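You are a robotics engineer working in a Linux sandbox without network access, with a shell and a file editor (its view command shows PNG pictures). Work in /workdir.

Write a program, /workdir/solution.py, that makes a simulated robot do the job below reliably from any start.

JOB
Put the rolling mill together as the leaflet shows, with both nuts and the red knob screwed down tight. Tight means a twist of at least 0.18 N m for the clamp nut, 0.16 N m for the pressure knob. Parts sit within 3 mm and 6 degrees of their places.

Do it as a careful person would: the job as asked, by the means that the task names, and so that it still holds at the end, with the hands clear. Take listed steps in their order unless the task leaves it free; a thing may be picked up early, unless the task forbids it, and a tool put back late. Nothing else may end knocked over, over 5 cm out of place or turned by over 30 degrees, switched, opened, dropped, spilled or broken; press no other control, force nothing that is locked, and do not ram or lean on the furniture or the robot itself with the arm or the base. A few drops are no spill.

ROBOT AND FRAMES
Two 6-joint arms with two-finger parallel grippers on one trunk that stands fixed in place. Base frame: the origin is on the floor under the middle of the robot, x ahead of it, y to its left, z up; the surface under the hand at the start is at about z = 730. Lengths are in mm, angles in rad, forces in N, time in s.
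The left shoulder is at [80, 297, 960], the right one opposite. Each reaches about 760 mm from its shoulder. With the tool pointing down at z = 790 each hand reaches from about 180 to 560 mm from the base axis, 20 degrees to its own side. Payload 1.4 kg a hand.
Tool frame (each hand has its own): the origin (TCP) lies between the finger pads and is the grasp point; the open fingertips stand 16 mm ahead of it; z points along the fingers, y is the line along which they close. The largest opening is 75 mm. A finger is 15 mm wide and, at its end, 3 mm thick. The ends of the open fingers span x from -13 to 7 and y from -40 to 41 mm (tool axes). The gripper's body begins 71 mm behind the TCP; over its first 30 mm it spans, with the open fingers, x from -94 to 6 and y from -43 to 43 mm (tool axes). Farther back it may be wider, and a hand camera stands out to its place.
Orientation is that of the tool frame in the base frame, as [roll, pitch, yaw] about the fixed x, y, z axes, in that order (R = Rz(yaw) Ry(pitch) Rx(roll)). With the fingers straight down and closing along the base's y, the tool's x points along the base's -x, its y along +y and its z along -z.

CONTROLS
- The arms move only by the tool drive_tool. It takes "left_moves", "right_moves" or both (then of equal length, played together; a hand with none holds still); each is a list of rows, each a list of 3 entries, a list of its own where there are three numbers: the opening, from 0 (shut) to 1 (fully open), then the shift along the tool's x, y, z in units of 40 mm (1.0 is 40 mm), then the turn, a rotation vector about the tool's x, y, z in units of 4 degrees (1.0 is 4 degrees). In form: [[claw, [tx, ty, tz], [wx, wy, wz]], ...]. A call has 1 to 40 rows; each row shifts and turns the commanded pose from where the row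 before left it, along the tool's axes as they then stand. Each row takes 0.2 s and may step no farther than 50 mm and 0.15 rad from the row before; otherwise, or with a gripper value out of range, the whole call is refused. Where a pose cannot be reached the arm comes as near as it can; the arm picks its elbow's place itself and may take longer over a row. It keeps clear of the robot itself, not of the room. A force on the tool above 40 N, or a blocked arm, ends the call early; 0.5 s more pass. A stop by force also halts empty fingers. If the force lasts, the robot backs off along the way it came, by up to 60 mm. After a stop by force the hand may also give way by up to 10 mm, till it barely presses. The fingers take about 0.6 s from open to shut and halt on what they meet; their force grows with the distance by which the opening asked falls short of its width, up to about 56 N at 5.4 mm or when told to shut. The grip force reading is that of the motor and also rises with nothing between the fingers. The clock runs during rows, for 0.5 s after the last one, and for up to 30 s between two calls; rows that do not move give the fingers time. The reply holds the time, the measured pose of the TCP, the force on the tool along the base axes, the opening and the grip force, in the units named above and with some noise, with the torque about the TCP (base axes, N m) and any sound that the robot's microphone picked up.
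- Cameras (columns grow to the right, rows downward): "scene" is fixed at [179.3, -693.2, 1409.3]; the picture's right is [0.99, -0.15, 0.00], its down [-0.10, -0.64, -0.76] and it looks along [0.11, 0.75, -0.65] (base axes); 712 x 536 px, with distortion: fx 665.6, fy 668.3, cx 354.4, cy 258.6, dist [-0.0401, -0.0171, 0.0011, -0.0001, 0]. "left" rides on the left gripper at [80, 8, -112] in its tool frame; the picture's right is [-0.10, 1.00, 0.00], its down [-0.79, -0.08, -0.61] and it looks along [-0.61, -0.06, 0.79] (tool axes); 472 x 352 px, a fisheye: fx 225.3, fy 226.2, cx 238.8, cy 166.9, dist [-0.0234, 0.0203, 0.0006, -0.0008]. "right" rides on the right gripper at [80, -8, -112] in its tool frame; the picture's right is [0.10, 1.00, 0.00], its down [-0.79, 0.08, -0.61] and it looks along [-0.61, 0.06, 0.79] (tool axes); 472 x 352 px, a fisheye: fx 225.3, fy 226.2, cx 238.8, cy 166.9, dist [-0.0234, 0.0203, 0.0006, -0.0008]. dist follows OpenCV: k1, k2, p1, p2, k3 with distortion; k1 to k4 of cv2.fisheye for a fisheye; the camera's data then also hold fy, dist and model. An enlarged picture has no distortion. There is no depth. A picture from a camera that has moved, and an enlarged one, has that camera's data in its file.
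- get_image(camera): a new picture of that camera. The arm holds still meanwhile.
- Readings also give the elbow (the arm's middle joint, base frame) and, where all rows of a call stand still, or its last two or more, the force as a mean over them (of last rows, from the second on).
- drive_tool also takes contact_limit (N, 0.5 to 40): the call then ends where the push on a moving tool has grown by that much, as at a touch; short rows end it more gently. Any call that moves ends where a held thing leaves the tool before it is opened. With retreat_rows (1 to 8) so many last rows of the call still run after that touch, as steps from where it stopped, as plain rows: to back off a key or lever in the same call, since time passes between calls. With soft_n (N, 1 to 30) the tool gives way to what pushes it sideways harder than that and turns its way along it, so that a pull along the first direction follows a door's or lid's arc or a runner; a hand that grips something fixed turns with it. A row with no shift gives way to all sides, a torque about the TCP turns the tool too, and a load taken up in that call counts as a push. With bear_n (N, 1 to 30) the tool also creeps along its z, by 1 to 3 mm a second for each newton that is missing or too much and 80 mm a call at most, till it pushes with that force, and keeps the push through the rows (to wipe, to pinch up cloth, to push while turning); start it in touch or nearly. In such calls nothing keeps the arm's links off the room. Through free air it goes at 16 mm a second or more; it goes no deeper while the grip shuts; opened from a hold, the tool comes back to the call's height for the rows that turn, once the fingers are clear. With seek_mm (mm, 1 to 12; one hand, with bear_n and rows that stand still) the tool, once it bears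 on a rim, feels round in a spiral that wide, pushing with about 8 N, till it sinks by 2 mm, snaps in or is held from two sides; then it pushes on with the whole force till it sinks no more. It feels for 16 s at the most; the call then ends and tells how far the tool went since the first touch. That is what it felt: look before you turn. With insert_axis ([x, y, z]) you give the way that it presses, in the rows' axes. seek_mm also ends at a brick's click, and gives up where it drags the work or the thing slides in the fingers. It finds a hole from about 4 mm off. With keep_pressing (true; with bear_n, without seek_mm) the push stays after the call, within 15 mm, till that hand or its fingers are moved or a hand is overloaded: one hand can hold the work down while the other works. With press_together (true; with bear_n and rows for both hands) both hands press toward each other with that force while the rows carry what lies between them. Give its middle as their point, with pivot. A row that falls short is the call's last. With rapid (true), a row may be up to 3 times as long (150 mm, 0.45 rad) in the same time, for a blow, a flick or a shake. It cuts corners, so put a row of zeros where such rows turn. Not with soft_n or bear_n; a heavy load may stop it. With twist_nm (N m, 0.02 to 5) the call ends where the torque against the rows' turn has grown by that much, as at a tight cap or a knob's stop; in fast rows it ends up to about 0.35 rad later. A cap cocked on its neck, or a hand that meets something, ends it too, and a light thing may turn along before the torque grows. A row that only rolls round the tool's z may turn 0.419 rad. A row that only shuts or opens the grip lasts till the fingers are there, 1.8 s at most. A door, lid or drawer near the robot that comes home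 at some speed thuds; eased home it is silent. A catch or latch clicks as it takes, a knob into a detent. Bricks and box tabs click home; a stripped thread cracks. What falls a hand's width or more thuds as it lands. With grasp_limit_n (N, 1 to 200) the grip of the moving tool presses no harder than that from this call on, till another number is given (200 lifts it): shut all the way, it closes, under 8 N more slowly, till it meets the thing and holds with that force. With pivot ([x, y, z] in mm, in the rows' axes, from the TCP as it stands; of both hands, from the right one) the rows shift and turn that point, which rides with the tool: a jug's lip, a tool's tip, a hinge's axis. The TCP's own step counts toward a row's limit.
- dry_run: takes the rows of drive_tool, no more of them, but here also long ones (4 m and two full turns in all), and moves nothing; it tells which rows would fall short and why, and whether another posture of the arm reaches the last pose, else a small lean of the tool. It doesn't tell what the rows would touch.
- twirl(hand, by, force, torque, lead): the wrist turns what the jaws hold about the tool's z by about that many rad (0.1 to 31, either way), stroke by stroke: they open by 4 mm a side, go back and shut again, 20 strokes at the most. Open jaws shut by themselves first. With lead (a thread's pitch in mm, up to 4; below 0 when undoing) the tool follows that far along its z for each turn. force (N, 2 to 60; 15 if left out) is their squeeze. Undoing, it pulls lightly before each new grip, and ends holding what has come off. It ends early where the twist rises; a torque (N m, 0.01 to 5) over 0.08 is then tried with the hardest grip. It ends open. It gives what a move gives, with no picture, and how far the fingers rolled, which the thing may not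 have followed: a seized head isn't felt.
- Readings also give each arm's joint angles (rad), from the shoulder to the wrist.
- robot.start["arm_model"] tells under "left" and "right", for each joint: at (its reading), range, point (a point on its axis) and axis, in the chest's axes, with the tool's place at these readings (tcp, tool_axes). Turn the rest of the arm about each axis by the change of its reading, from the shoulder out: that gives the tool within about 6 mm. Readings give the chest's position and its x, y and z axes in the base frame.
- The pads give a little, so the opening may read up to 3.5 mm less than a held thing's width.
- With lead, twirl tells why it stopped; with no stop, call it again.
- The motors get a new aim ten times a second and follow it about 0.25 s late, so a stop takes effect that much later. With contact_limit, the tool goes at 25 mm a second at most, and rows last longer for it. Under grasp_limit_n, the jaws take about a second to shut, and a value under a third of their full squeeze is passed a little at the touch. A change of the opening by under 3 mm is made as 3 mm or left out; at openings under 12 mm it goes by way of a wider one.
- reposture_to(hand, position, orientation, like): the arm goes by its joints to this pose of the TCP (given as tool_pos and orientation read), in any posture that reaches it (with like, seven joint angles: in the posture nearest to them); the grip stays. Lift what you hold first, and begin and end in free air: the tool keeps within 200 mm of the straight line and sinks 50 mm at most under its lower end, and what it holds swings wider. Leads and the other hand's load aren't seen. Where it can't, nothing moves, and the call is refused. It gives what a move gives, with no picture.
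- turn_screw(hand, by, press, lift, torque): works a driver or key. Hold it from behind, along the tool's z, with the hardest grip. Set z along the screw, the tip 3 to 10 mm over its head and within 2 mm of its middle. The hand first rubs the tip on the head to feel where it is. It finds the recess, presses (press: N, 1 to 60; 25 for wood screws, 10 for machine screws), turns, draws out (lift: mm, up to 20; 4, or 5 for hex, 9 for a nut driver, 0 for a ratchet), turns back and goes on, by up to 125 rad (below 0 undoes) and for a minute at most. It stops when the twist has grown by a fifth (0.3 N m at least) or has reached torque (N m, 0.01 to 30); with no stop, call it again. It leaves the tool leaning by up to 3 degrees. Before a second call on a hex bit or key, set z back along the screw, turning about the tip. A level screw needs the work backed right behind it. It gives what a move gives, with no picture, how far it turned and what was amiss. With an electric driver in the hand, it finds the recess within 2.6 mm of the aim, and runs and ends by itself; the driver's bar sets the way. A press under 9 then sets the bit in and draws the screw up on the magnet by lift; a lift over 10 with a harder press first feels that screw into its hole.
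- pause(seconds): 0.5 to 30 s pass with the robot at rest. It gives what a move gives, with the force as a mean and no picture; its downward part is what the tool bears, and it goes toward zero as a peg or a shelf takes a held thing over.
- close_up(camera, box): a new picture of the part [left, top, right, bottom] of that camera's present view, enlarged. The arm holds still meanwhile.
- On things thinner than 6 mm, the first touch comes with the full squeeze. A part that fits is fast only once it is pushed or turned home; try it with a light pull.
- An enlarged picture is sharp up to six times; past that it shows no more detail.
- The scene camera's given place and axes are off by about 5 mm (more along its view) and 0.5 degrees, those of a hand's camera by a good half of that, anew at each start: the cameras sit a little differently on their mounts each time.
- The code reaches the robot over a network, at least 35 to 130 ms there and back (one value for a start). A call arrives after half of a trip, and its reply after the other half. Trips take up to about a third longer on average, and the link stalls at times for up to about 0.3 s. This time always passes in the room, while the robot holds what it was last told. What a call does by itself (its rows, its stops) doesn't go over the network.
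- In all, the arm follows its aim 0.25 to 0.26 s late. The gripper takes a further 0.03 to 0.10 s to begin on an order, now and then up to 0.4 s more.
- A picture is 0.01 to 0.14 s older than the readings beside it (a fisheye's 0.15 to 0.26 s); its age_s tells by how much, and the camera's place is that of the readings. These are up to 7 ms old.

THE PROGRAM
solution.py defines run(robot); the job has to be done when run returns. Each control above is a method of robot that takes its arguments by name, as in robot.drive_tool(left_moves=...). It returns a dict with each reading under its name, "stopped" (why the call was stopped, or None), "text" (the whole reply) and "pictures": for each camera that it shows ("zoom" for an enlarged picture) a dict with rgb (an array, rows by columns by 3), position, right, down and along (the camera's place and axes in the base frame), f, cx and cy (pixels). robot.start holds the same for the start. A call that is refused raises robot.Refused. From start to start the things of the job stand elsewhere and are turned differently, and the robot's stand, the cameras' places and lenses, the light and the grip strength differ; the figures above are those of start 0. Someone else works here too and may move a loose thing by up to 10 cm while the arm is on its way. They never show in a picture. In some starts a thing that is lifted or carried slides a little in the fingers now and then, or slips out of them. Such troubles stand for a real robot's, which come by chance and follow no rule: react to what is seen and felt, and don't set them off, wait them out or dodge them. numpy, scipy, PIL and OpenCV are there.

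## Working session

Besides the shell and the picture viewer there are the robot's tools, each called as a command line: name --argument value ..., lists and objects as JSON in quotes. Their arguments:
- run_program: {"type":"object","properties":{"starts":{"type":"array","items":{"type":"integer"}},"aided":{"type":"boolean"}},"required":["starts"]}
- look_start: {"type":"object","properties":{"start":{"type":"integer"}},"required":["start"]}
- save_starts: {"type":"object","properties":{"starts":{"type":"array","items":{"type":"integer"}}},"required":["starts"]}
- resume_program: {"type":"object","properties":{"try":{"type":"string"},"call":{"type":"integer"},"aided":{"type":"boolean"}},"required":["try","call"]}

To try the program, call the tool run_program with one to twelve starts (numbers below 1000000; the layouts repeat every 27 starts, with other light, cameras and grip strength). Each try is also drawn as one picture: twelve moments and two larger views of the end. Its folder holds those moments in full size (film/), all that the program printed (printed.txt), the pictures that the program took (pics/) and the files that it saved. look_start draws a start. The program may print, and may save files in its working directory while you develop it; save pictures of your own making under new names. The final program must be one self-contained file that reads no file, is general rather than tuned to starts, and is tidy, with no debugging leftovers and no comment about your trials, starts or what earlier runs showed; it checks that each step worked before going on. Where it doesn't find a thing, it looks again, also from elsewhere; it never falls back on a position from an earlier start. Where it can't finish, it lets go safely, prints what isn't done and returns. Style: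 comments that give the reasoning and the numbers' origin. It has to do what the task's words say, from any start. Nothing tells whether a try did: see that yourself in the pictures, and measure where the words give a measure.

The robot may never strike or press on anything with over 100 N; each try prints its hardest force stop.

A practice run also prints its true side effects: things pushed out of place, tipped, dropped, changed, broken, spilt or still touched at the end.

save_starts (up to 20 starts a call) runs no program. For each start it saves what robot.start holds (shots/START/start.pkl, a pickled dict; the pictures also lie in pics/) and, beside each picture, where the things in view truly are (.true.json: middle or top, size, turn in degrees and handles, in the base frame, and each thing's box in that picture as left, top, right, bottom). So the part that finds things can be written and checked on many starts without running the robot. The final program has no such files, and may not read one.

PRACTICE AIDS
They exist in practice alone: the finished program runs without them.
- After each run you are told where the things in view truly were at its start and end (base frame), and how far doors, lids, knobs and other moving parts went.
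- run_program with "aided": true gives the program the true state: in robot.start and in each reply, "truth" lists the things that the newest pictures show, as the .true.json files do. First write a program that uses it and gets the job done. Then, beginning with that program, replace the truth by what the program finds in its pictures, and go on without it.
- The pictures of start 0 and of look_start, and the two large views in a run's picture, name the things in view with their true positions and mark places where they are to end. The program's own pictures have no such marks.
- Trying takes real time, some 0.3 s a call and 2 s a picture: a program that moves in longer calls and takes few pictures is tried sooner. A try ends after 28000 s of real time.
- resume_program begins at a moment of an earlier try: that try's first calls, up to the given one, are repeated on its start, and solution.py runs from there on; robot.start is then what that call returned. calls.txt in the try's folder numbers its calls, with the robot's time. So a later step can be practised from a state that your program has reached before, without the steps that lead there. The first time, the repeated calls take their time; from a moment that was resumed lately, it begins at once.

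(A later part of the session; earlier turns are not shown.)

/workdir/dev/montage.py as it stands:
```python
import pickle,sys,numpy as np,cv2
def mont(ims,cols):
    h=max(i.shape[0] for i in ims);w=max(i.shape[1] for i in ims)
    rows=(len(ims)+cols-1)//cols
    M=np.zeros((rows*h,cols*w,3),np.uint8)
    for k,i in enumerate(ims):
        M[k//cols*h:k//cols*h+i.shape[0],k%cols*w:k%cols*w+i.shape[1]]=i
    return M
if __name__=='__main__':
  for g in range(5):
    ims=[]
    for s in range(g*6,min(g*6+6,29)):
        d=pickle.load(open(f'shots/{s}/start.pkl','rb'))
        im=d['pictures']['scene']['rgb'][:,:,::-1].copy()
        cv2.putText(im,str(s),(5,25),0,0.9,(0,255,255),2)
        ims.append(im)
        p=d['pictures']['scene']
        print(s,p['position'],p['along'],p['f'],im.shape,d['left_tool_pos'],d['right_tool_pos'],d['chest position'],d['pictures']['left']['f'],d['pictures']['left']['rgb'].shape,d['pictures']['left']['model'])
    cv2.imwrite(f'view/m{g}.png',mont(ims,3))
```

```bash
cd /workdir && cat src/f_find.py src/e_room.py; cat dev/hook_dev.py dev/st.py dev/why.py
```

```text
# ----------------------------------------------------------------------------------------------
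# Finding parts: edges that nothing known accounts for mark the places worth trying, every way of
# lying is tried there, and the poses that account for the most edge length win.
# ----------------------------------------------------------------------------------------------

FRAME = frame_shape()
HERE = np.eye(4)
FIXTURES = Shape(MAT.pieces + FRAME.pieces, MAT.lines + FRAME.lines, step=4)
# The share of a wrongly placed outline that finds some edge all the same.
CHANCE = 0.35
# A guess gains 1 for each mm of edge that it explains, and this for each square mm of its colour.
AREA_WORTH = 0.1
Guess = collections.namedtuple('Guess', 'kind T match gain')


def ground_level(point):
    return 0.0 if (point[:2] > MAT.low[:2]).all() and (point[:2] < MAT.high[:2]).all() else TABLE_Z


def register(view):
    """Corrects a view's pose, good to about 3 mm as it comes, by the mat and the frame where it shows them."""
    if edge_match(FIXTURES, HERE, view)[1] > 300:
        T = slide_into_place(FIXTURES, HERE, view, 7, rolls=(-1, 0, 1))[0]
        T = fit(FIXTURES, T, [view], stiffness(3, 0.5), (3, 1.5), expected=HERE, limit=800)[0]
        if edge_match(FIXTURES, T, view)[0] > 0.4:
            view.move(inv(T))


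def silhouette(view, pieces, T=HERE, grow=0):
    mask = np.zeros(view.size[::-1], np.uint8)
    for piece in pieces:
        points = apply(T, piece)
        points = points[(points - view.T[:3, 3]) @ view.T[:3, 2] > 5]
        if len(points):
            cv2.fillConvexPoly(mask, cv2.convexHull((8 * view.project(points)).round().astype(np.int32)), 1, shift=3)
    return grown(mask, grow)


def grown(mask, pixels):
    disc = cv2.getStructuringElement(cv2.MORPH_ELLIPSE, (2 * round(abs(pixels)) + 1,) * 2)
    return (cv2.dilate if pixels > 0 else cv2.erode)(mask.astype(np.uint8), disc) > 0


def weigh_pixels(view, known):
    """Maps, one for each colour of part, from 1 (such a part is here) to -1 (none is), 0 where it cannot be told.

    Bare ground is a wide smooth stretch with the tint of the table or the mat.  Tints are logs of
    red over green and green over blue; the limits come from pictures of the parts and the ground."""
    x, y, _ = np.moveaxis(view.on_level(np.stack(np.meshgrid(*map(np.arange, view.size)), -1), TABLE_Z), -1, 0)
    scale = view.scale(view.on_level(view.size / 2, 0))
    usable = (x > TABLE.low[0] + 8) & (x < 400) & (y > TABLE.low[1] + 8) & (y < TABLE.high[1] - 40)
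    for shape, T in view.blockers + known:
        usable &= ~silhouette(view, shape.pieces, T, 2 + scale)
    red, green, blue = np.moveaxis(np.log(cv2.GaussianBlur(view.rgb.astype(np.float32), (0, 0), 1.2) + 8), -1, 0)
    on_mat, frame = silhouette(view, MAT.pieces[:1]), silhouette(view, FRAME.pieces, grow=2 * scale)
    tones = np.array([red - green, green - blue, green])
    as_table = tones - on_mat * np.float32([0.16, 0.05, -0.6])[:, None, None]
    plain = usable & ~frame & (abs(as_table[0] - 0.1) < 0.15) & (abs(as_table[1] - 0.17) < 0.15)
    usual = np.median(as_table[:, plain], 1) if plain.sum() > 2000 else np.array([0.1, 0.17, 5.1])
    warm, yellow, bright = tones - usual[:, None, None]
    tinted = dict(red=warm > 0.5, yellow=(yellow > 0.28) & (warm <= 0.5), green=(warm < -0.17) & (yellow > warm + 0.08))
    cloth = grown((yellow < -0.3) & (warm < -0.1), 1.5 * scale)
    unlike = as_table - usual[:, None, None]
    odd = (np.hypot(unlike[0], 0.7 * unlike[1]) > 0.11) & (on_mat | (red < math.log(250)))
    smooth = (np.sqrt(cv2.blur(sum(g * g for g in view.slopes).mean(2), (3, 3))) < 0.016) & ~odd
    _, labels, stats, _ = cv2.connectedComponentsWithStats(smooth.astype(np.uint8), connectivity=4)
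    ground = grown(smooth & (stats[labels, cv2.CC_STAT_AREA] > (42 * scale) ** 2), 2) & ~odd
    ground |= cloth | frame & tinted['green']
    # Shadows, steel that mirrors the ground, and whatever is seen at the nests or the mat's rim are doubtful.
    rim = grown(on_mat, 3 * scale) & ~grown(on_mat, -3 * scale)
    nests = silhouette(view, MAT.pieces[1:] + [MAT.lines[0][0]], grow=2 * scale)
    tinted['yellow'] &= ~nests | (yellow > 0.45)
    grey = np.where(nests | rim | frame, 0.1, np.where(odd & (unlike[0] < 0), 1, 0.4))
    # Brass shines white in places, and most of the knob is steel.
    shares = dict(grey=1, dark=np.where(bright < -0.68, 1.4, 0.6), red=1, yellow=0.3, green=0)
    view.evidence = dict(usable=usable, head=tinted['red'] & usable)
    for colour, share in shares.items():
        chance = grey * share
        for other, mask in tinted.items():
            chance = np.where(mask, 1 if other == colour else -0.3 if other == 'yellow' else -1, chance)
        view.evidence[colour] = np.where(ground, -1, chance) * usable
    view.evidence = {name: image.astype(np.float32) for name, image in view.evidence.items()}


def look_up(view, image, points):
    pixel = view.project(points).astype(np.float32)
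    return cv2.remap(image, pixel, None, cv2.INTER_NEAREST)


def likely_places(views, colour):
    """Places on the table, at least 15 mm apart, where the views show something of a colour."""
    grid = np.stack(np.meshgrid(np.arange(-200, 400, 4.0), np.arange(-540, 560, 4.0), [10], indexing='ij'), -1)[:, :, 0]
    total = count = 0
    for view in views:
        shown = view.evidence['head' if colour == 'red' else colour]
        blurred = cv2.GaussianBlur(np.maximum(shown, 0), (0, 0), 5 * view.scale(view.on_level(view.size / 2, 0)))
        total, count = total + look_up(view, blurred, grid), count + look_up(view, view.evidence['usable'], grid)
    density, places = total / np.maximum(count, 1), []
    while density.max() > (0.24 if colour == 'grey' else 0.35):
        places.append(grid[np.unravel_index(density.argmax(), density.shape)])
        density[norm(grid - places[-1], axis=2) < 15] = 0
    return places


def best_lies(kind, place, view, reach, lies=None, count=3):
    """Tries every way of lying within reach (mm) of a place: the best poses, each with its gain."""
    eye, scale = view.T[:3, 3], view.scale(place)
    cell = max(2, round(1.6 * scale))
    n = math.ceil(reach * scale / cell)
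    pad = n + math.ceil(2 * kind.shape.radius * scale / cell) + 2
    corner = np.round(view.project(place) / cell).astype(int) - pad
    areas = view.evidence[kind.colour][::cell, ::cell]
    whole = np.concatenate([direction_maps(view, cell)[:, :len(areas), :areas.shape[1]] - CHANCE - 0.1, areas[None]])
    maps = np.zeros((len(whole), 2 * pad + 1, 2 * pad + 1), np.float32)
    (u0, v0), (u1, v1) = np.maximum(corner, 0), np.minimum(corner + 2 * pad + 1, areas.shape[::-1])
    maps[:, v0 - corner[1]:v1 - corner[1], u0 - corner[0]:u1 - corner[0]] = whole[:, v0:v1, u0:u1]
    windows = np.lib.stride_tricks.sliding_window_view(maps, (2 * n + 1, 2 * n + 1), (1, 2))
    results = []
    for lie in kind.lies if lies is None else lies:
        T = shifted(lie, [*(place - lie[:3, :3] @ kind.shape.middle)[:2], ground_level(place)])
        points, length, area = kind.shape.sketch(unit(eye - T[:3, 3]) @ T[:3, :3])
        pixel, ahead, inner = np.split(view.project(apply(T, points)), 3)
        way = ahead - pixel
        k = np.round(np.arctan2(way[:, 0], -way[:, 1]) * DIRECTIONS / np.pi).astype(int) % DIRECTIONS
        u, v = np.clip(np.round(np.array([pixel, inner]) / cell).astype(int) - corner - n, 0, 2 * (pad - n)).T
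        gain = length * windows[k, v[:, 0], u[:, 0]].mean(0) + area * AREA_WORTH * windows[-1, v[:, 1], u[:, 1]].mean(0)
        i, j = np.unravel_index(gain.argmax(), gain.shape)
        results.append((gain[i, j], T, (np.array([j, i]) - n) * cell))
    best = []
    for gain, T, step in sorted(results, key=lambda r: -r[0])[:count]:
        centre = apply(T, kind.shape.middle)
        best.append((gain, shifted(T, view.on_level(view.project(centre) + step, centre[2]) - centre)))
    return best


def coverage(view, shape, T):
    """Share of a shape that a view shows."""
    return view.shows(apply(T, shape.skin[::len(shape.skin) // 30])).mean()


def judge(kind, T, views):
    """How well a pose explains views that may each be a few mm off."""
    rows = []
    for view in views:
        own = (slide_into_place(kind.shape, T, view, 4) or [T])[0]
        own = fit(kind.shape, own, [view], stiffness(2, 1), (1.5, 1), limit=120)[0]
        match, length = edge_match(kind.shape, own, view, 0.6)
        area = view.evidence[kind.colour][silhouette(view, kind.shape.pieces, own)].sum() / view.scale(T[:3, 3]) ** 2
        rows.append((match, length + 1e-6, (match - CHANCE) * length + area * AREA_WORTH, coverage(view, kind.shape, own)))
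    match, length, gain, shown = np.array(rows).T
    return Guess(kind, T, np.average(match, weights=length), gain.sum() / np.maximum(shown, 0.5).sum())


def search(views, kinds, known, wanted=lambda place: True):
    """Poses of loose parts of these kinds (each listed as often as it may occur) among known things."""
    for view in views:
        weigh_pixels(view, known)
    places = {colour: list(filter(wanted, likely_places(views, colour))) for colour in {kind.colour for kind in kinds}}
    guesses = []
    for kind in dict.fromkeys(kinds):
        reach, tried, rough, taken = 10 + 0.4 * kind.shape.radius, [], [], []
        for place in places[kind.colour]:
            if all(norm(place - other) > 0.8 * reach for other in tried):
                tried.append(place)
                ring = lathe([(kind.shape.radius, 10)], at=place, sides=12)
                ranked = sorted(views, key=lambda v: norm(v.project(place) - v.size / 2) / 2000 - v.shows(ring).mean())
                for view in ranked[:2]:
                    if view.shows(place[None])[0]:
                        rough += [(*found, view) for found in best_lies(kind, place, view, reach)]
        for gain, T, source in sorted(rough, key=lambda r: -r[0]):
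            if len(taken) == min(8, 2 * len(views)) + 6 * kinds.count(kind) or gain < -20:
                break
            if all(max(np.divide(kind.gap(T, other), (6, 25))) > 1 for other in taken):
                taken.append(T)
                shares = np.array([coverage(view, kind.shape, T) for view in views])
                good = [views[k] for k in np.argsort(-shares)[:3] if shares[k] >= 0.6 * shares.max()]
                T = fit(kind.shape, T, [source], stiffness([8, 8, 3], 12), (3, 2, 1.2), limit=120)[0]
                both = fit(kind.shape, T, good, stiffness(8, 15), (4, 3, 2), limit=120)[0]
                guesses.append(max((judge(kind, U, good) for U in (T, both)), key=lambda guess: guess.gain))
    found = []
    for guess in sorted(guesses, key=lambda guess: -guess.gain):
        spare = kinds.count(guess.kind) > sum(other.kind is guess.kind for other in found)
        if spare and guess.match > 0.4 and guess.gain > 25 and all(overlap(guess, other) < 0.45 for other in found):
            found.append(guess)
    search.guesses = guesses
    return found


def merge(kind, T, views):
    """Fits each view by itself and averages them, allowing 1.2 mm and 0.4 degrees for the view's own pose."""
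    for reaches in ((3, 2, 1), (1.5, 0.7)):
        total, pull = 0, 0
        for view in views:
            own = (slide_into_place(kind.shape, T, view, 5) or [T])[0]
            own, information = fit(kind.shape, own, [view], stiffness(6, 10), reaches, limit=250)
            information = np.linalg.inv(np.linalg.inv(information) + np.linalg.inv(stiffness(1.2, 0.4)))
            total, pull = total + information, pull + information @ offset(own, T)
        T = nudged(T, np.linalg.solve(total, pull))
    return T


def refine(guess, views):
    """A part may lean on the mat's rim or on a nest: tries leaning poses near a guess, and keeps the best."""
    kind, centre = guess.kind, apply(guess.T, guess.kind.shape.middle)
    leans = [rot_z(way) @ rot_x(lean) @ rot_z(turn - way) @ guess.T[:3, :3]
             for lean in (12, 25) for way in range(0, 360, 45) for turn in (-8, 0, 8)]
    tries = [T for view in views for _, T in best_lies(kind, centre, view, 9, [kind.resting(R) for R in leans], 2)]
    return max((judge(kind, merge(kind, T, views), views) for T in [guess.T] + tries), key=lambda guess: guess.gain)


def overlap(a, b):
    """How much of the smaller of two parts the other covers from above.  Unlike colours are not mixed up."""
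    if {a.kind.colour, b.kind.colour} == {'yellow', 'green'}:
        return 0.0
    outlines = [cv2.convexHull(apply(p.T, p.kind.shape.hull)[:, :2].astype(np.float32)) for p in (a, b)]
    return cv2.intersectConvexConvex(*outlines)[0] / min(map(cv2.contourArea, outlines))


def follow_up(view, shape, T, prior, reach, tries=()):
    """Fits a shape that is within reach (mm) of where it is expected: its pose, match and edge length in sight."""
    starts = [T, *tries] + [U for start in (T, *tries) for U in slide_into_place(shape, start, view, reach, count=2)]
    fits = [fit(shape, U, [view], prior, (2.5, 1.5, 0.8), expected=T, limit=150)[0] for U in starts]
    best = max(fits, key=lambda U: edge_match(shape, U, view, 0.4)[0] - 0.004 * offset(U, T) @ prior @ offset(U, T))
    best = fit(shape, best, [view], prior, (0.8, 0.5), expected=T, limit=600)[0]
    return best, *edge_match(shape, best, view, 0.4)


def find_leaflet(views):
    """The card stands behind the mat: bare table just outside its foot and sides, none just inside."""
    up = np.array([0.5, 0, 0.866])
    inside = np.array([6 * up + y * Y for y in np.linspace(-200, 200, 30)]
                      + [h * up + s * 205 * Y for h in range(10, 80, 10) for s in BOTH])
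    outside = np.where(abs(inside[:, 1:2]) > 202, inside * [0, 1.07, 0] - 5 * X, inside * Y - 7 * X)
    feet = np.array([(x, y, TABLE_Z) for x in range(170, 350, 4) for y in range(-120, 120, 4)])
    for view in views:
        weigh_pixels(view, [])
    best = (-np.inf, None)
    for yaw in range(-24, 25, 2):
        score = 0
        for view in views:
            bare = np.where(view.evidence['green'] == -1, 1, -view.evidence['usable']).astype(np.float32)
            for sign, points in ((-1, inside), (1, outside)):
                score = score + sign * look_up(view, bare, feet[:, None] + points @ rot_z(yaw).T).sum(1)
        best = max(best, (score.max(), pose(rot_z(yaw), feet[score.argmax()])), key=lambda b: b[0])
    return fit(LEAFLET, best[1], views, stiffness([4, 4, 0.1], [0.01, 0.01, 1]), (4, 2))[0]


# ----------------------------------------------------------------------------------------------
# What is in the way, and ways round it.
# ----------------------------------------------------------------------------------------------

TABLE_Z = -9.0                                    # the mat is 9 mm thick


def mat_shape():
    """The mat that the frame is fixed on, with its label and the wooden nests that the parts came in."""
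    pieces = [box(-158, 154.8, -351.3, 325, TABLE_Z, 0), box(108.7, 137.3, -311.3, -282.7, 0, 13)]
< truncated lines 260-274 >
... -210, 210)], step=6)
# Millimetres that the hand travels, at most, for one radian of each joint.
LEVERS = np.array([520, 520, 420, 260, 200, 110])


class Obstacles:
    def __init__(self, things, balls=None):
        self.things = [(shape, inv(T)) for shape, T in things]
        corners = [apply(T, shape.hull) for shape, T in things]
        self.low, self.high = np.array([c.min(0) for c in corners]), np.array([c.max(0) for c in corners])
        self.balls = balls

    def clearance(self, centres, radii=0.0, cap=30.0):
        """Least gap (mm, up to cap) between a set of balls and the obstacles."""
        radii = np.broadcast_to(radii, len(centres))
        low, high = (centres - radii[:, None]).min(0), (centres + radii[:, None]).max(0)
        apart = np.maximum(self.low - high, low - self.high).max(1)
        for k in np.argsort(apart):
            if apart[k] >= cap:
                break
            shape, back = self.things[k]
            local = apply(back, centres)
            near = np.maximum(shape.low - local, local - shape.high).max(1) - radii < cap
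            if near.any():
                cap = min(cap, float((shape.distance(local[near]) - radii[near]).min()))
        if self.balls is not None:
            others, sizes = self.balls
            near = np.maximum(others - high, low - others).max(1) - sizes < cap
            if near.any():
                cap = min(cap, (cdist(centres, others[near]) - radii[:, None] - sizes[near]).min())
        return cap

    def arm_clearance(self, arm, q, opening, load=None, cap=30.0):
        """Least gap for the whole arm at joint angles q; load is points that ride in the tool frame."""
        T = arm.tool(q)
        centres, radii = gripper_balls(opening)
        cap = self.clearance(apply(T, centres), radii, cap)
        if load is not None:
            cap = self.clearance(apply(T, load), cap=cap)
        return self.clearance(*arm.link_balls(q), cap)


def joint_distance(a, b):
    return norm((np.asarray(a) - b) * LEVERS, axis=-1)


def runway(arm, q, clearance, margin=24.0):
    """Joint angles along a straight run that leads from a cramped pose out into the open."""
    T, room = arm.tool(q), clearance(q)
    best = (room, [q])
    for way in (Z, -T[:3, 2], unit(1.01 * Z - T[:3, 2]), *(unit(Z + side) for side in (X, -X, Y, -Y))):
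        path = [q]
        while best[0] < margin and len(path) < 16:
            path = path + [arm.reach(shifted(T, 8 * len(path) * way))]
            now = clearance(path[-1]) if joint_room(path[-1]) > 0.02 else -np.inf
            if now < min(room - 1, 8):
                break
            if now > best[0] + 1:
                best = (now, path)
    return best[1]


def find_way(start, goal, clearance, margin=24.0):
    """Corners of a free way through joint space: straight if that will do, else by two random trees."""
    ends = [(q, clearance(q) - 1.5) for q in (start, goal)]

    def free(a, b):
        length, done = joint_distance(a, b) + 1e-9, 0.0
        while done < length:
            q = a + (b - a) * done / length
            # The margin shrinks near the ends, which may be close to things.
            spare = clearance(q) - min(margin, *(room + 0.15 * joint_distance(q, end) for end, room in ends))
            if spare < 0:
                return False
            done += 10 + 0.7 * spare
        return True

    if free(start, goal):
        return [start, goal]
    rng = np.random.default_rng(0)
    trees = [[[start]], [[goal]]]
    for turn in range(500):
        grown, other = trees[turn % 2], trees[1 - turn % 2]
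        # Mostly draw near the direct way, and leaning toward a raised hand.
        spread = min(1.0, 0.25 + turn / 150)
        target = start + (goal - start) * rng.random() + spread * rng.normal([0, -0.5, 0, 0, 0, 0], 0.6)
        target = np.clip(target, LIMITS[0] + 0.05, LIMITS[1] - 0.05)
        branch = min(grown, key=lambda b: joint_distance(b[-1], target))
        tip = branch[-1] + (target - branch[-1]) * min(1, rng.uniform(50, 200) / joint_distance(branch[-1], target))
        if free(branch[-1], tip):
            grown.append(branch + [tip])
            meet = min(other, key=lambda b: joint_distance(b[-1], tip))
            if free(tip, meet[-1]):
                way = (grown[-1] + meet[::-1])[::-1 if turn % 2 else 1]
                short = [0]
                while short[-1] < len(way) - 1:
                    i = short[-1]
                    short.append(next(j for j in range(len(way) - 1, i, -1) if j == i + 1 or free(way[i], way[j])))
                return [way[i] for i in short]
    raise Setback('no free way was found')


def paced(way, speed):
    """Joint angles along a way, at most speed mm a row, easing in and out of every corner."""
    path = []
    for a, b in zip(way, way[1:]):
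        n = math.ceil(joint_distance(a, b) / speed) + 2
        pace = np.minimum(1, 0.4 * np.minimum(np.arange(n) + 1, n - np.arange(n)))
        path += list(a + np.outer(np.cumsum(pace) / pace.sum(), b - a))
import pickle,traceback,sys,time,os,json
np.set_printoptions(precision=1,suppress=True,linewidth=200)
CFG=json.load(open('/workdir/dev/cfg.json'));CFG.update(CFG.get(os.getcwd().split('start')[-1],{}))
WALL_T={};CLOCK=[0];LOG=open('log.txt','w',buffering=1);COUNT=[0];SHOP=[None];CALLS=[0];T0=time.time()
def pack(v): return dict(png=cv2.imencode('.png',v.rgb)[1],T=v.T,f=v.f,centre=v.centre,blockers=[T for _,T in v.blockers[:3]],arm='')
def tell(m): return 'hand' if m is None else '%s tilt%.0f x%s w%.0f+%.0f s%d @%s'%(m.arm.name[0],np.degrees(np.arccos(-m.tool[2,2])),np.round(m.tool[:3,0],1),m.width,m.opening-m.width,m.slide,m.tool[:3,3].round())
def overlay(view,items):
    im=view.rgb[:,:,::-1].copy()
    for sh,T in items:
        for (u,v) in view.edges(sh,T,3000)[2]: cv2.circle(im,(int(u*16),int(v*16)),9,(255,0,255),-1,cv2.LINE_AA,4)
    return im
def fmt(w):
    if isinstance(w,np.ndarray) and w.shape==(6,) and abs(w[3:]).max()<.7: return str(w*[1,1,1,57.3,57.3,57.3])
    if isinstance(w,(float,np.floating)): return '%.2f'%w
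    if isinstance(w,tuple): return ' '.join(map(fmt,w))
    return str(w)
def note(tag,*w):
    if w and isinstance(w[0],View):
        COUNT[0]+=1;im=overlay(w[0],w[1]);cv2.putText(im,f'{COUNT[0]} {tag}',(3,16),0,.6,(0,255,255),1);os.makedirs('v',exist_ok=True);cv2.imwrite(f'v/{COUNT[0]}.jpg',im)
        pickle.dump(dict(pack(w[0]),blockers=[(NAMES.get(id(s)),T) for s,T in w[0].blockers],items=[(NAMES.get(id(s)),T) for s,T in w[1]]),open(f'v/{COUNT[0]}.pkl','wb'));w=('#%d'%COUNT[0],)+w[2:]
    if tag=='route': w=(w[0],' | '.join(tell(a)+' > '+tell(b) for a,b in w[1]))
    print(f'c{CALLS[0]}',tag,*map(fmt,w),file=LOG)
NAMES={id(k.shape):k.name for k in KIT};NAMES.update({id(FRAME):'FRAME',id(GRIPPER_BODY):'body',id(FINGERS[-1]):'f-1',id(FINGERS[1]):'f1',id(LEAFLET):'LEAFLET',id(FIXTURES):'FIXTURES'})
class Counted:
    def __init__(s,r): s.r=r;s.start=r.start;s.Refused=r.Refused;s.last=r.start
    def __getattr__(s,n):
        f=getattr(s.r,n)
        def g(**k):
            CALLS[0]+=1;t=time.time();x=f(**k);s.last=x;WALL_T[n]=WALL_T.get(n,0)+time.time()-t
            if 'clock' in x: CLOCK[0]=x['clock']
            if n=='close_up' and CFG.get('truth') and 'truth' in x and sys._getframe(3).f_code.co_name=='watch' and sys._getframe(5).f_code.co_name=='screw':
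                tr=[(t['name'][-4:],t['centre'],t['yaw'],t['tilt']) for t in x['truth'] if t['centre'][2]>870 and t['name'][-3:] in('nut','nob')]
                if tr: note('TRUTH',tr)
            if x.get('stopped') or n in('twirl','reposture_to'): note('REPLY',n,x.get('stopped'),[l for l in x['text'].split('\n') if 'sound' in l.lower() or 'heard' in l.lower()])
            elif 'sound' in x['text'].lower() or 'microphone' in x['text'].lower(): note('SOUND',[l for l in x['text'].split('\n') if 'sound' in l.lower() or 'microphone' in l.lower()])
            return x
        return g
class Dev(Fitter):
    def inspect(s,spot,radius,suspect=None):
        views,found=super().inspect(spot,radius,suspect)
        for v in views: note('inspect',v,[(p.kind.shape,p.T) for p in found])
        note('found',spot.round(),radius,[(p.kind.name,p.T[:3,3].round(),p.T[2,:3].round(2)) for p in found],'%.0f'%(time.time()-T0));return views,found
    def verify(s,part,depth=0.0):
        super().verify(part,depth);sights=[]
        for _ in range(CFG.get('extra_views',0)):
            with contextlib.suppress(Setback): sights.append(s.go_see(s.busy,part.T[:3,3],(210,260,320),40,sights,part));s.measure(s.busy,part)
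    def survey(s,*a):
        views=super().survey(*a)
        pickle.dump(dict(views=[pack(v) for v in views],bases=[a.base for a in s.arms],cal=[(a.offsets,a.mount) for a in s.arms]),open('survey.pkl','wb'))
        note('survey',len(s.parts),'missing',[k.name for k in dict.fromkeys(KIT) if sum(p.kind is k for p in s.parts)<KIT.count(k)],len(s.hunches),'%.0f'%(time.time()-T0))
def save(shop,k):
    A=[{n:v for n,v in a.__dict__.items() if n not in('robot','reply','lens','held')} for a in shop.arms]
    pickle.dump(dict(arms=A,leaflet=shop.scenery[-1][1],hunches=shop.hunches,step=k,parts=[(p.kind.name,p.T,p.sure,None if p.seat is None else SEATS.index(p.seat)) for p in shop.parts]),open(f'state{k}.pkl','wb'))
    note('STEP',k,SEATS[k].kind.name if k<16 else 'end','real %.0f cpu %.0f sim %.0f'%(time.time()-T0,time.process_time(),CLOCK[0]),{n:round(v) for n,v in WALL_T.items()})
def load(robot,path):
    S=pickle.load(open(path,'rb'));pics=pickle.load(open('/workdir/shots/0/start.pkl','rb'))['pictures']
    lens=path.rsplit('/',1)[0]+'/lens.pkl';robot.start=dict(robot.start,pictures=pickle.load(open(lens,'rb')))
    shop=Dev(robot)
    for a,d in zip(shop.arms,S['arms']): a.__dict__.update(d)
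    shop.scenery=[(TABLE,HERE),(MAT,HERE),(WALL,HERE),(FRAME,HERE),(LEAFLET,S['leaflet'])];shop.hunches=S['hunches'];K={k.name:k for k in KIT}
    for n,T,sure,k in S['parts']:
        p=Part(K[n],T,sure);shop.parts.append(p)
        if k is not None: p.seat=SEATS[k];SEATS[k].part=p
    return shop,S['step']
SEATS=leaflet_steps()
def run(robot):
  try:
    robot=Counted(robot)
    if robot.start['clock']>0:
        import glob
        def off(f):
            A=pickle.load(open(f,'rb'))['arms'];return sum(norm(a['reading'][:3,3]-robot.start[a['name']+'_tool_pos']) for a in A)
        f=min(sorted(glob.glob('/workdir/runs/*_start'+os.getcwd().split('start')[-1]+'/state*.pkl')) or glob.glob('/workdir/runs/*/state*.pkl'),key=off);note('resumed',f,off(f));shop,first=load(robot,f)
    else:
        shop=Dev(robot);first=0;shop.get_bearings();shop.survey()
    pickle.dump(robot.start['pictures'],open('lens.pkl','wb'))
    if CFG.get('script'):
        exec(open(CFG['script']).read(),globals())
    for k in range(first,CFG.get('last',16)):
        if k in CFG.get('skip',[]): continue
        save(shop,k)
        if not shop.install(SEATS[k]):
            print('FAILED',k)
            if any(a.held for a in shop.arms) or k<7 or CFG.get('strict'): break
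    else:
        save(shop,k+1)
        if k==15: print('final',[shop.install(s) for s in SEATS[9:12] if s.part])
    shop.clear_hands();note('FINISHED',CLOCK[0],time.time()-T0)
  except Exception: traceback.print_exc(file=sys.stdout)
import sys
sys.path.insert(0,'/workdir/dev')
from lib import *
import types
def tell(m): return 'hand' if m is None else '%s tilt%.0f z%s x%s w%.0f+%.0f s%d @%s'%(m.arm.name[0],np.degrees(np.arccos(-m.tool[2,2])),np.round(m.tool[:3,2],1),np.round(m.tool[:3,0],1),m.width,m.opening-m.width,m.slide,m.tool[:3,3].round())
def truth_state(s):
    start=pickle.load(open(f'/workdir/shots/{s}/start.pkl','rb'));shop=Fitter(types.SimpleNamespace(start=start));K={k.name:k for k in KIT};T={}
    for f in glob.glob(f'/workdir/shots/{s}/pics/*.true.json'):
        d=json.load(open(f))
        for t in d if isinstance(d,list) else d.get('things',d): T[(t['name'],tuple(t['centre']))]=t
    o=np.array([t['centre'] for t in T.values() if t['name']=='bridge plate'][0])*[1,1,0]+[35,247,739]
    for a in shop.arms:
        a.base=a.usual_base=pose(p=-o);a.q=np.array([0.25*a.side,-0.35,1.35,1.35,0,0]);a.aim=a.reading=forward(a.q,a.side)[0]
    for t in T.values():
        k=K[t['name']];c=np.array(t['centre'])-o;h=t['foot_top_z'][1]-t['foot_top_z'][0];bb=box(*np.c_[k.shape.low,k.shape.high].ravel())
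        Rs=[rot_z(a)@rot_x(t['tilt'])@rot_z(-a) for a in range(0,360,15)];R=rot_z(t['yaw']+90)@min(Rs,key=lambda R:round(abs(np.ptp(bb@R[2])-h)))
        U=pose(R,c-R@k.shape.middle);low=apply(U,k.shape.hull)[:,2].min();g=0 if abs(low)<2 else -9 if abs(low+9)<2 else low
        shop.parts.append(Part(k,shifted(U,(g-low)*Z)))
    shop.scenery=[(TABLE,HERE),(MAT,HERE),(WALL,HERE),(FRAME,HERE),(LEAFLET,pose(p=(275,-10,-9)))]
    return shop,leaflet_steps()
def state(run,k):
    if run.isdigit(): return truth_state(int(run))
    S=pickle.load(open(f'/workdir/runs/{run}/state{k}.pkl','rb'));start=pickle.load(open('/workdir/shots/0/start.pkl','rb'))
    shop=Fitter(types.SimpleNamespace(start=start));seats=leaflet_steps()
    for a,d in zip(shop.arms,S['arms']): a.__dict__.update(d);a.base=a.usual_base
    shop.scenery=[(TABLE,HERE),(MAT,HERE),(WALL,HERE),(FRAME,HERE),(LEAFLET,S['leaflet'])];shop.hunches=S['hunches'];K={k.name:k for k in KIT}
    for n,T,sure,k in S['parts']:
        p=Part(K[n],T,sure);shop.parts.append(p)
        if k is not None: p.seat=seats[k];seats[k].part=p
    return shop,seats
import sys;sys.path.insert(0,'/workdir/dev')
from st import *
run,first=sys.argv[1],int(sys.argv[2])
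ks=[int(f.split('state')[1][:-4]) for f in glob.glob(f'/workdir/runs/{run}/state*.pkl')]
shop,seats=state(run,first if first in ks and len(sys.argv)<4 else min(ks,default=0))
for seat in seats[:first]:
    if not seat.part: p=next(p for p in shop.loose() if p.kind is seat.kind);p.T=shifted(seat.T,-6*Z*bool(seat.twist));p.seat=seat;seat.part=p
seat=seats[first]
for p in shop.loose():
    print(p.kind.name,p.T[:3,3].round(),p.T[2,:3].round(2))
for p in shop.loose():
    if p.kind is seat.kind:
        G=grips_of(p.kind);obs=[shop.obstacles(a,[p],alone=True) for a in shop.arms]
        for nm,st in (('here',Stop(p.kind,p.T,shop.arms,obs,G,[])),('seat',Stop(p.kind,seat.T,shop.arms,obs,G,[],seat=seat))):
            idx=np.argwhere(np.isfinite(st.cost));n=len(idx);idx=idx[np.random.default_rng(0).permutation(n)[:300]]
            for k in idx: st.check(*k)
            good=[tuple(k) for k in idx if np.isfinite(st.cost[tuple(k)])]
            print(nm,'grips',len(G[0]),'reachable',n,'free',len(good),'of',len(idx));good.sort(key=lambda k:st.cost[k])
            for k in good[:3]: print('    %.1f'%st.cost[k],tell(st.moves[k]))
        t=time.time();c,legs=shop.route(p,seat);print(c,time.time()-t)
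        for a,b in legs: print('  ',tell(a),'>',tell(b))
        try: print(shop.plan(p,seat,[])[0].kind.name)
        except Setback as e: print(e)
```

```bash
cd /workdir && for s in 0 3; do echo == $s; awk '/STEP 7 /,/STEP 9 /' runs/024_start$s/log.txt | cut -c1-220 | uniq -c | head -24; done; OMP_NUM_THREADS=1 python dev/why.py 024_start0 7
```

```text
== 0
      1 c535 STEP 7 steel gear real 1563 cpu 172 sim 1241 {'drive_tool': 1180, 'close_up': 157}
      1 c541 inspect #211
      1 c541 inspect #212
      1 c541 found [-173. -163.   10.] 37.91 [('steel gear', array([-175., -162.,    9.]), array([0.2, 0. , 1. ])), ('clamp nut', array([-176., -170.,    4.]), array([-0.6, -0.3,  0.8])), ('clamp nut', array([-177., -168.,   13.
      8 c541 SETBACK no way to take the steel gear was found
      1 c541 STEP 8 steel gear real 1592 cpu 181 sim 1268 {'drive_tool': 1195, 'close_up': 159}
      8 c541 SETBACK no way to take the steel gear was found
      1 c541 STEP 9 gear guard real 1592 cpu 181 sim 1268 {'drive_tool': 1195, 'close_up': 159}
== 3
      1 c465 STEP 7 steel gear real 1291 cpu 156 sim 1093 {'drive_tool': 949, 'close_up': 136}
      1 c469 inspect #180
      1 c469 inspect #181
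      1 c469 found [81. 29. 18.] 37.91 [('steel gear', array([81., 30., 18.]), array([ 0.1, -0. ,  1. ])), ('clamp nut', array([89., 32., 13.]), array([-0.5, -0.4, -0.8]))] 1309
      8 c469 SETBACK no way to take the steel gear was found
      1 c469 STEP 8 steel gear real 1309 cpu 163 sim 1106 {'drive_tool': 957, 'close_up': 137}
      8 c469 SETBACK no way to take the steel gear was found
      1 c469 STEP 9 gear guard real 1309 cpu 163 sim 1106 {'drive_tool': 957, 'close_up': 137}
feed rest [ 32. 161.  30.] [-0.01 -0.    1.  ]
gear guard [ 118. -312.   50.] [ 0.01 -0.01  1.  ]
hand wheel [158. 226.   4.] [-0.26 -0.96 -0.06]
pressure knob [   1. -158.   15.] [-0.89 -0.36  0.28]
steel gear [-173. -163.   10.] [ 0.08 -0.03  1.  ]
steel gear [  17. -385.    6.] [ 0.19 -0.01  0.98]
clamp nut [149. -44.   8.] [-0.    0.02  1.  ]
bridge plate [ -37. -248.   13.] [-0.  0.  1.]
clamp nut [-123. -346.    9.] [-0.01 -0.03  1.  ]
here grips 273 reachable 828 free 31 of 300
    0.8 r tilt17 z[-0.1 -0.3 -1. ] x[-0.8 -0.5  0.2] w37+22 s0 @[-175. -162.   22.]
    1.0 r tilt34 z[-0.3  0.5 -0.8] x[-0.5  0.7  0.6] w14+22 s0 @[-176. -159.   23.]
    1.0 l tilt30 z[-0.3 -0.4 -0.9] x[-0.8 -0.4  0.5] w37+22 s0 @[-177. -164.   19.]
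seat grips 273 reachable 1781 free 2 of 300
    1.3 r tilt45 z[ 0.   0.7 -0.7] x[-0.  -0.7 -0.7] w37+16 s0 @[ -0. -76.  55.]
    1.9 r tilt47 z[ 0.2  0.7 -0.7] x[ 0.2 -0.7 -0.7] w37+16 s0 @[  0. -74.  51.]
6.9900130605749276 3.0566089153289795
   l tilt17 z[-0.1 -0.3 -1. ] x[-0.8 -0.5  0.2] w37+22 s0 @[-171. -160.   17.] > l tilt21 z[ 0.3  0.3 -0.9] x[-0.1  1.   0.2] w37+16 s0 @[ -2. -69.  59.]
steel gear
here grips 273 reachable 412 free 85 of 300
    0.7 r tilt11 z[ 0.2  0.1 -1. ] x[-0.8 -0.5 -0.2] w14+22 s0 @[   9. -390.   23.]
    0.7 r tilt11 z[ 0.2  0.1 -1. ] x[-0.8 -0.5 -0.2] w14+22 s0 @[  12. -388.   15.]
    0.9 r tilt26 z[ 0.4  0.2 -0.9] x[-0.8 -0.5 -0.4] w14+22 s0 @[  17. -384.   18.]
seat grips 273 reachable 1781 free 2 of 300
    1.3 r tilt45 z[ 0.   0.7 -0.7] x[-0.  -0.7 -0.7] w37+16 s0 @[ -0. -76.  55.]
    1.9 r tilt47 z[ 0.2  0.7 -0.7] x[ 0.2 -0.7 -0.7] w37+16 s0 @[  0. -74.  51.]
11.627541884736551 11.534828424453735
   r tilt11 z[ 0.2  0.1 -1. ] x[-0.8 -0.5 -0.2] w14+22 s0 @[  12. -388.   15.] > r tilt15 z[ 0.3  0.  -1. ] x[-1.   0.  -0.3] w14+22 s0 @[ 104. -110.   27.]
   r tilt45 z[ 0.   0.7 -0.7] x[-0.  -0.7 -0.7] w37+22 s0 @[ 110. -121.   21.] > r tilt45 z[ 0.   0.7 -0.7] x[-0.  -0.7 -0.7] w37+16 s0 @[ -0. -76.  55.]
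steel gear
```

```bash
cd /workdir && cat dev/v.py; grep -h "found \[" runs/024_start{0,3,21}/log.txt | cut -c1-330 | sed 's/array//g' | awk '{print}' | head -70
```

```text
import sys,cv2
sys.path.insert(0,'/workdir/dev')
from montage import mont
run=sys.argv[1];ims=[cv2.imread(f'/workdir/runs/{run}/v/{n}.jpg') for n in sys.argv[2:]]
cv2.imwrite('/workdir/view/a.png',mont(ims,min(3,len(ims))))
c91 found [-22. 353.   2.] 41.58 [('short bearing block', ([-23., 355.,   1.]), ([-0., -0.,  1.]))] 267
c191 found [-139.   41.   12.] 41.58 [('short bearing block', ([-140.,   41.,   10.]), ([-0.,  0.,  1.]))] 635
c247 found [-112.  225.   18.] 97.78 [('plain roller', ([-111.,  225.,   19.]), ([0.3, 0. , 0.9])), ('dimpled roller', ([-43., 225.,  19.]), ([-0.4,  0. ,  0.9]))] 775
c295 found [102.  65.  18.] 45.47 [('tall bearing block', ([103.,  65.,  19.]), ([ 0., -0.,  1.]))] 898
c341 found [118. 351.   4.] 45.47 [('tall bearing block', ([116., 353.,   7.]), ([-0., -1.,  0.]))] 1010
c477 found [-112. -246.    8.] 78.77 [('bridge plate', ([ -36., -247.,   13.]), ([ 0., -0.,  1.])), ('pressure yoke', ([-112., -246.,   10.]), ([0., 0., 1.]))] 1430
c497 found [-104. -265.   13.] 78.77 [('bridge plate', ([ -37., -248.,   13.]), ([-0.,  0.,  1.])), ('pressure yoke', ([-113., -248.,    9.]), ([-0., -0.,  1.])), ('clamp nut', ([-123., -346.,    9.]), ([-0., -0.,  1.]))] 1482
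c541 found [-173. -163.   10.] 37.91 [('steel gear', ([-175., -162.,    9.]), ([0.2, 0. , 1. ])), ('clamp nut', ([-176., -170.,    4.]), ([-0.6, -0.3,  0.8])), ('clamp nut', ([-177., -168.,   13.]), ([-0.9, -0.1, -0.5]))] 1592
c545 found [ 118. -312.   50.] 76.63 [('gear guard', ([ 121., -313.,   47.]), ([-0.,  0.,  1.]))] 1611
c609 found [158. 226.   4.] 53.53 [('hand wheel', ([159., 225.,  11.]), ([-0.4, -0.9, -0.1])), ('clamp nut', ([119., 209.,   5.]), ([-1. , -0.1,  0. ]))] 1791
c655 found [ 32. 161.  31.] 63.76 [('feed rest', ([ 32., 161.,  30.]), ([ 0., -0.,  1.]))] 1920
c1003 found [   1. -158.   15.] 48.46 [('pressure knob', ([   0., -155.,   15.]), ([-0.9, -0.3,  0.3])), ('clamp nut', ([  37., -168.,   16.]), ([-0.8, -0.1,  0.5]))] 3024
c1024 found [   7. -154.   18.] 48.46 [('pressure knob', ([  10., -155.,   15.]), ([-0.7, -0.7,  0.3])), ('clamp nut', ([  43., -173.,   13.]), ([-1. , -0.1,  0.3]))] 3099
c1059 found [-110.  120.   13.] 48.46 [('pressure knob', ([-102.,  141.,   14.]), ([-0.9, -0.1,  0.3]))] 3256
c93 found [ -1. 281.  11.] 41.58 [('short bearing block', ([  2., 282.,  11.]), ([-0., -0.,  1.]))] 261
c134 found [204. 274.   4.] 41.58 [('short bearing block', ([207., 276.,   4.]), ([0., 0., 1.]))] 359
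c181 found [-84. 346.  14.] 97.78 [('plain roller', ([-84., 346.,  16.]), ([-0.2, -0.2,  1. ]))] 468
c185 found [ -1. 100.  29.] 63.76 [('feed rest', ([-2., 98., 30.]), ([ 0., -0.,  1.]))] 492
c256 found [-182.  158.   17.] 45.47 [('tall bearing block', ([-179.,  164.,   15.]), ([ 0. , -0.4,  0.9]))] 701
c304 found [198. 119.   8.] 45.47 [('tall bearing block', ([199., 117.,  12.]), ([ 0., -0.,  1.]))] 888
c369 found [ 92. 370.   9.] 86.71 [('dimpled roller', ([102., 369.,  13.]), ([0.6, 0. , 0.8]))] 1072
c419 found [-113. -247.   15.] 78.77 [('pressure yoke', ([-114., -246.,   10.]), ([-0.,  0.,  1.])), ('clamp nut', ([-166., -229.,    4.]), ([-0.8, -0.2,  0.6]))] 1192
c469 found [81. 29. 18.] 37.91 [('steel gear', ([81., 30., 18.]), ([ 0.1, -0. ,  1. ])), ('clamp nut', ([89., 32., 13.]), ([-0.5, -0.4, -0.8]))] 1309
c473 found [  12. -150.   52.] 76.63 [('gear guard', ([  11., -150.,   50.]), ([-0.,  0.,  1.])), ('clamp nut', ([ -40., -144.,   11.]), ([-0., -0.,  1.]))] 1322
c527 found [ 77. 172.  10.] 53.53 [('hand wheel', ([ 75., 172.,  14.]), ([ 0.2, -1. , -0. ]))] 1453
c630 found [ -35. -247.   13.] 78.62 [('bridge plate', ([ -37., -246.,   12.]), ([-0., -0.,  1.]))] 1726
c944 found [ 169. -304.    6.] 48.46 [('pressure knob', ([ 166., -303.,   10.]), ([-0.9, -0.4, -0. ]))] 2784
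c90 found [ -12. -164.   14.] 41.58 [('short bearing block', ([ -10., -163.,    8.]), ([0., 0., 1.]))] 250
c154 found [ 35. 293.  11.] 41.58 [('short bearing block', ([ 36., 295.,  10.]), ([0., 0., 1.]))] 442
c193 found [153. 385.   9.] 97.78 [('plain roller', ([152., 385.,  13.]), ([-0., -0.,  1.]))] 529
c246 found [125.  37.  18.] 45.47 [('tall bearing block', ([127.,  36.,  18.]), ([-0., -0.,  1.]))] 675
c293 found [ 61. 209.  18.] 45.47 [('tall bearing block', ([ 67., 212.,  19.]), ([ 0., -0.,  1.]))] 803
c307 found [ 64. 207.  17.] 45.47 [('tall bearing block', ([ 67., 210.,  19.]), ([ 0., -0.,  1.]))] 834
c344 found [-87. 133.  20.] 86.71 [('dimpled roller', ([-97., 129.,  21.]), ([-0.4,  0. ,  0.9]))] 915
c400 found [-111. -246.    9.] 78.77 [('bridge plate', ([ -36., -248.,   12.]), ([-0., -0.,  1.])), ('pressure yoke', ([-113., -248.,   11.]), ([-0.,  0.,  1.])), ('steel gear', ([-173., -210.,    7.]), ([ 0.1, -0. ,  1. ]))] 1050
c441 found [  44. -122.   49.] 76.63 [('gear guard', ([  44., -122.,   48.]), ([0., 0., 1.]))] 1162
c511 found [ 176. -136.    8.] 37.91 [('steel gear', ([ 176., -134.,    7.]), ([0., 0., 1.])), ('clamp nut', ([ 173., -136.,    9.]), ([-0.8, -0.3, -0.6]))] 1337
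c563 found [-134.  302.   10.] 53.53 [('hand wheel', ([-131.,  302.,   11.]), ([-0., -1.,  0.]))] 1474
c610 found [-147.   18.   32.] 63.76 [('feed rest', ([-147.,   19.,   30.]), ([0., 0., 1.]))] 1581
c718 found [  94. -225.   13.] 48.46 [('pressure knob', ([  94., -226.,   13.]), ([-0.9,  0.1,  0.3]))] 1981
```

```bash
cd /workdir && python dev/v.py 024_start0 211 212 && echo ok
```

```text
ok
```

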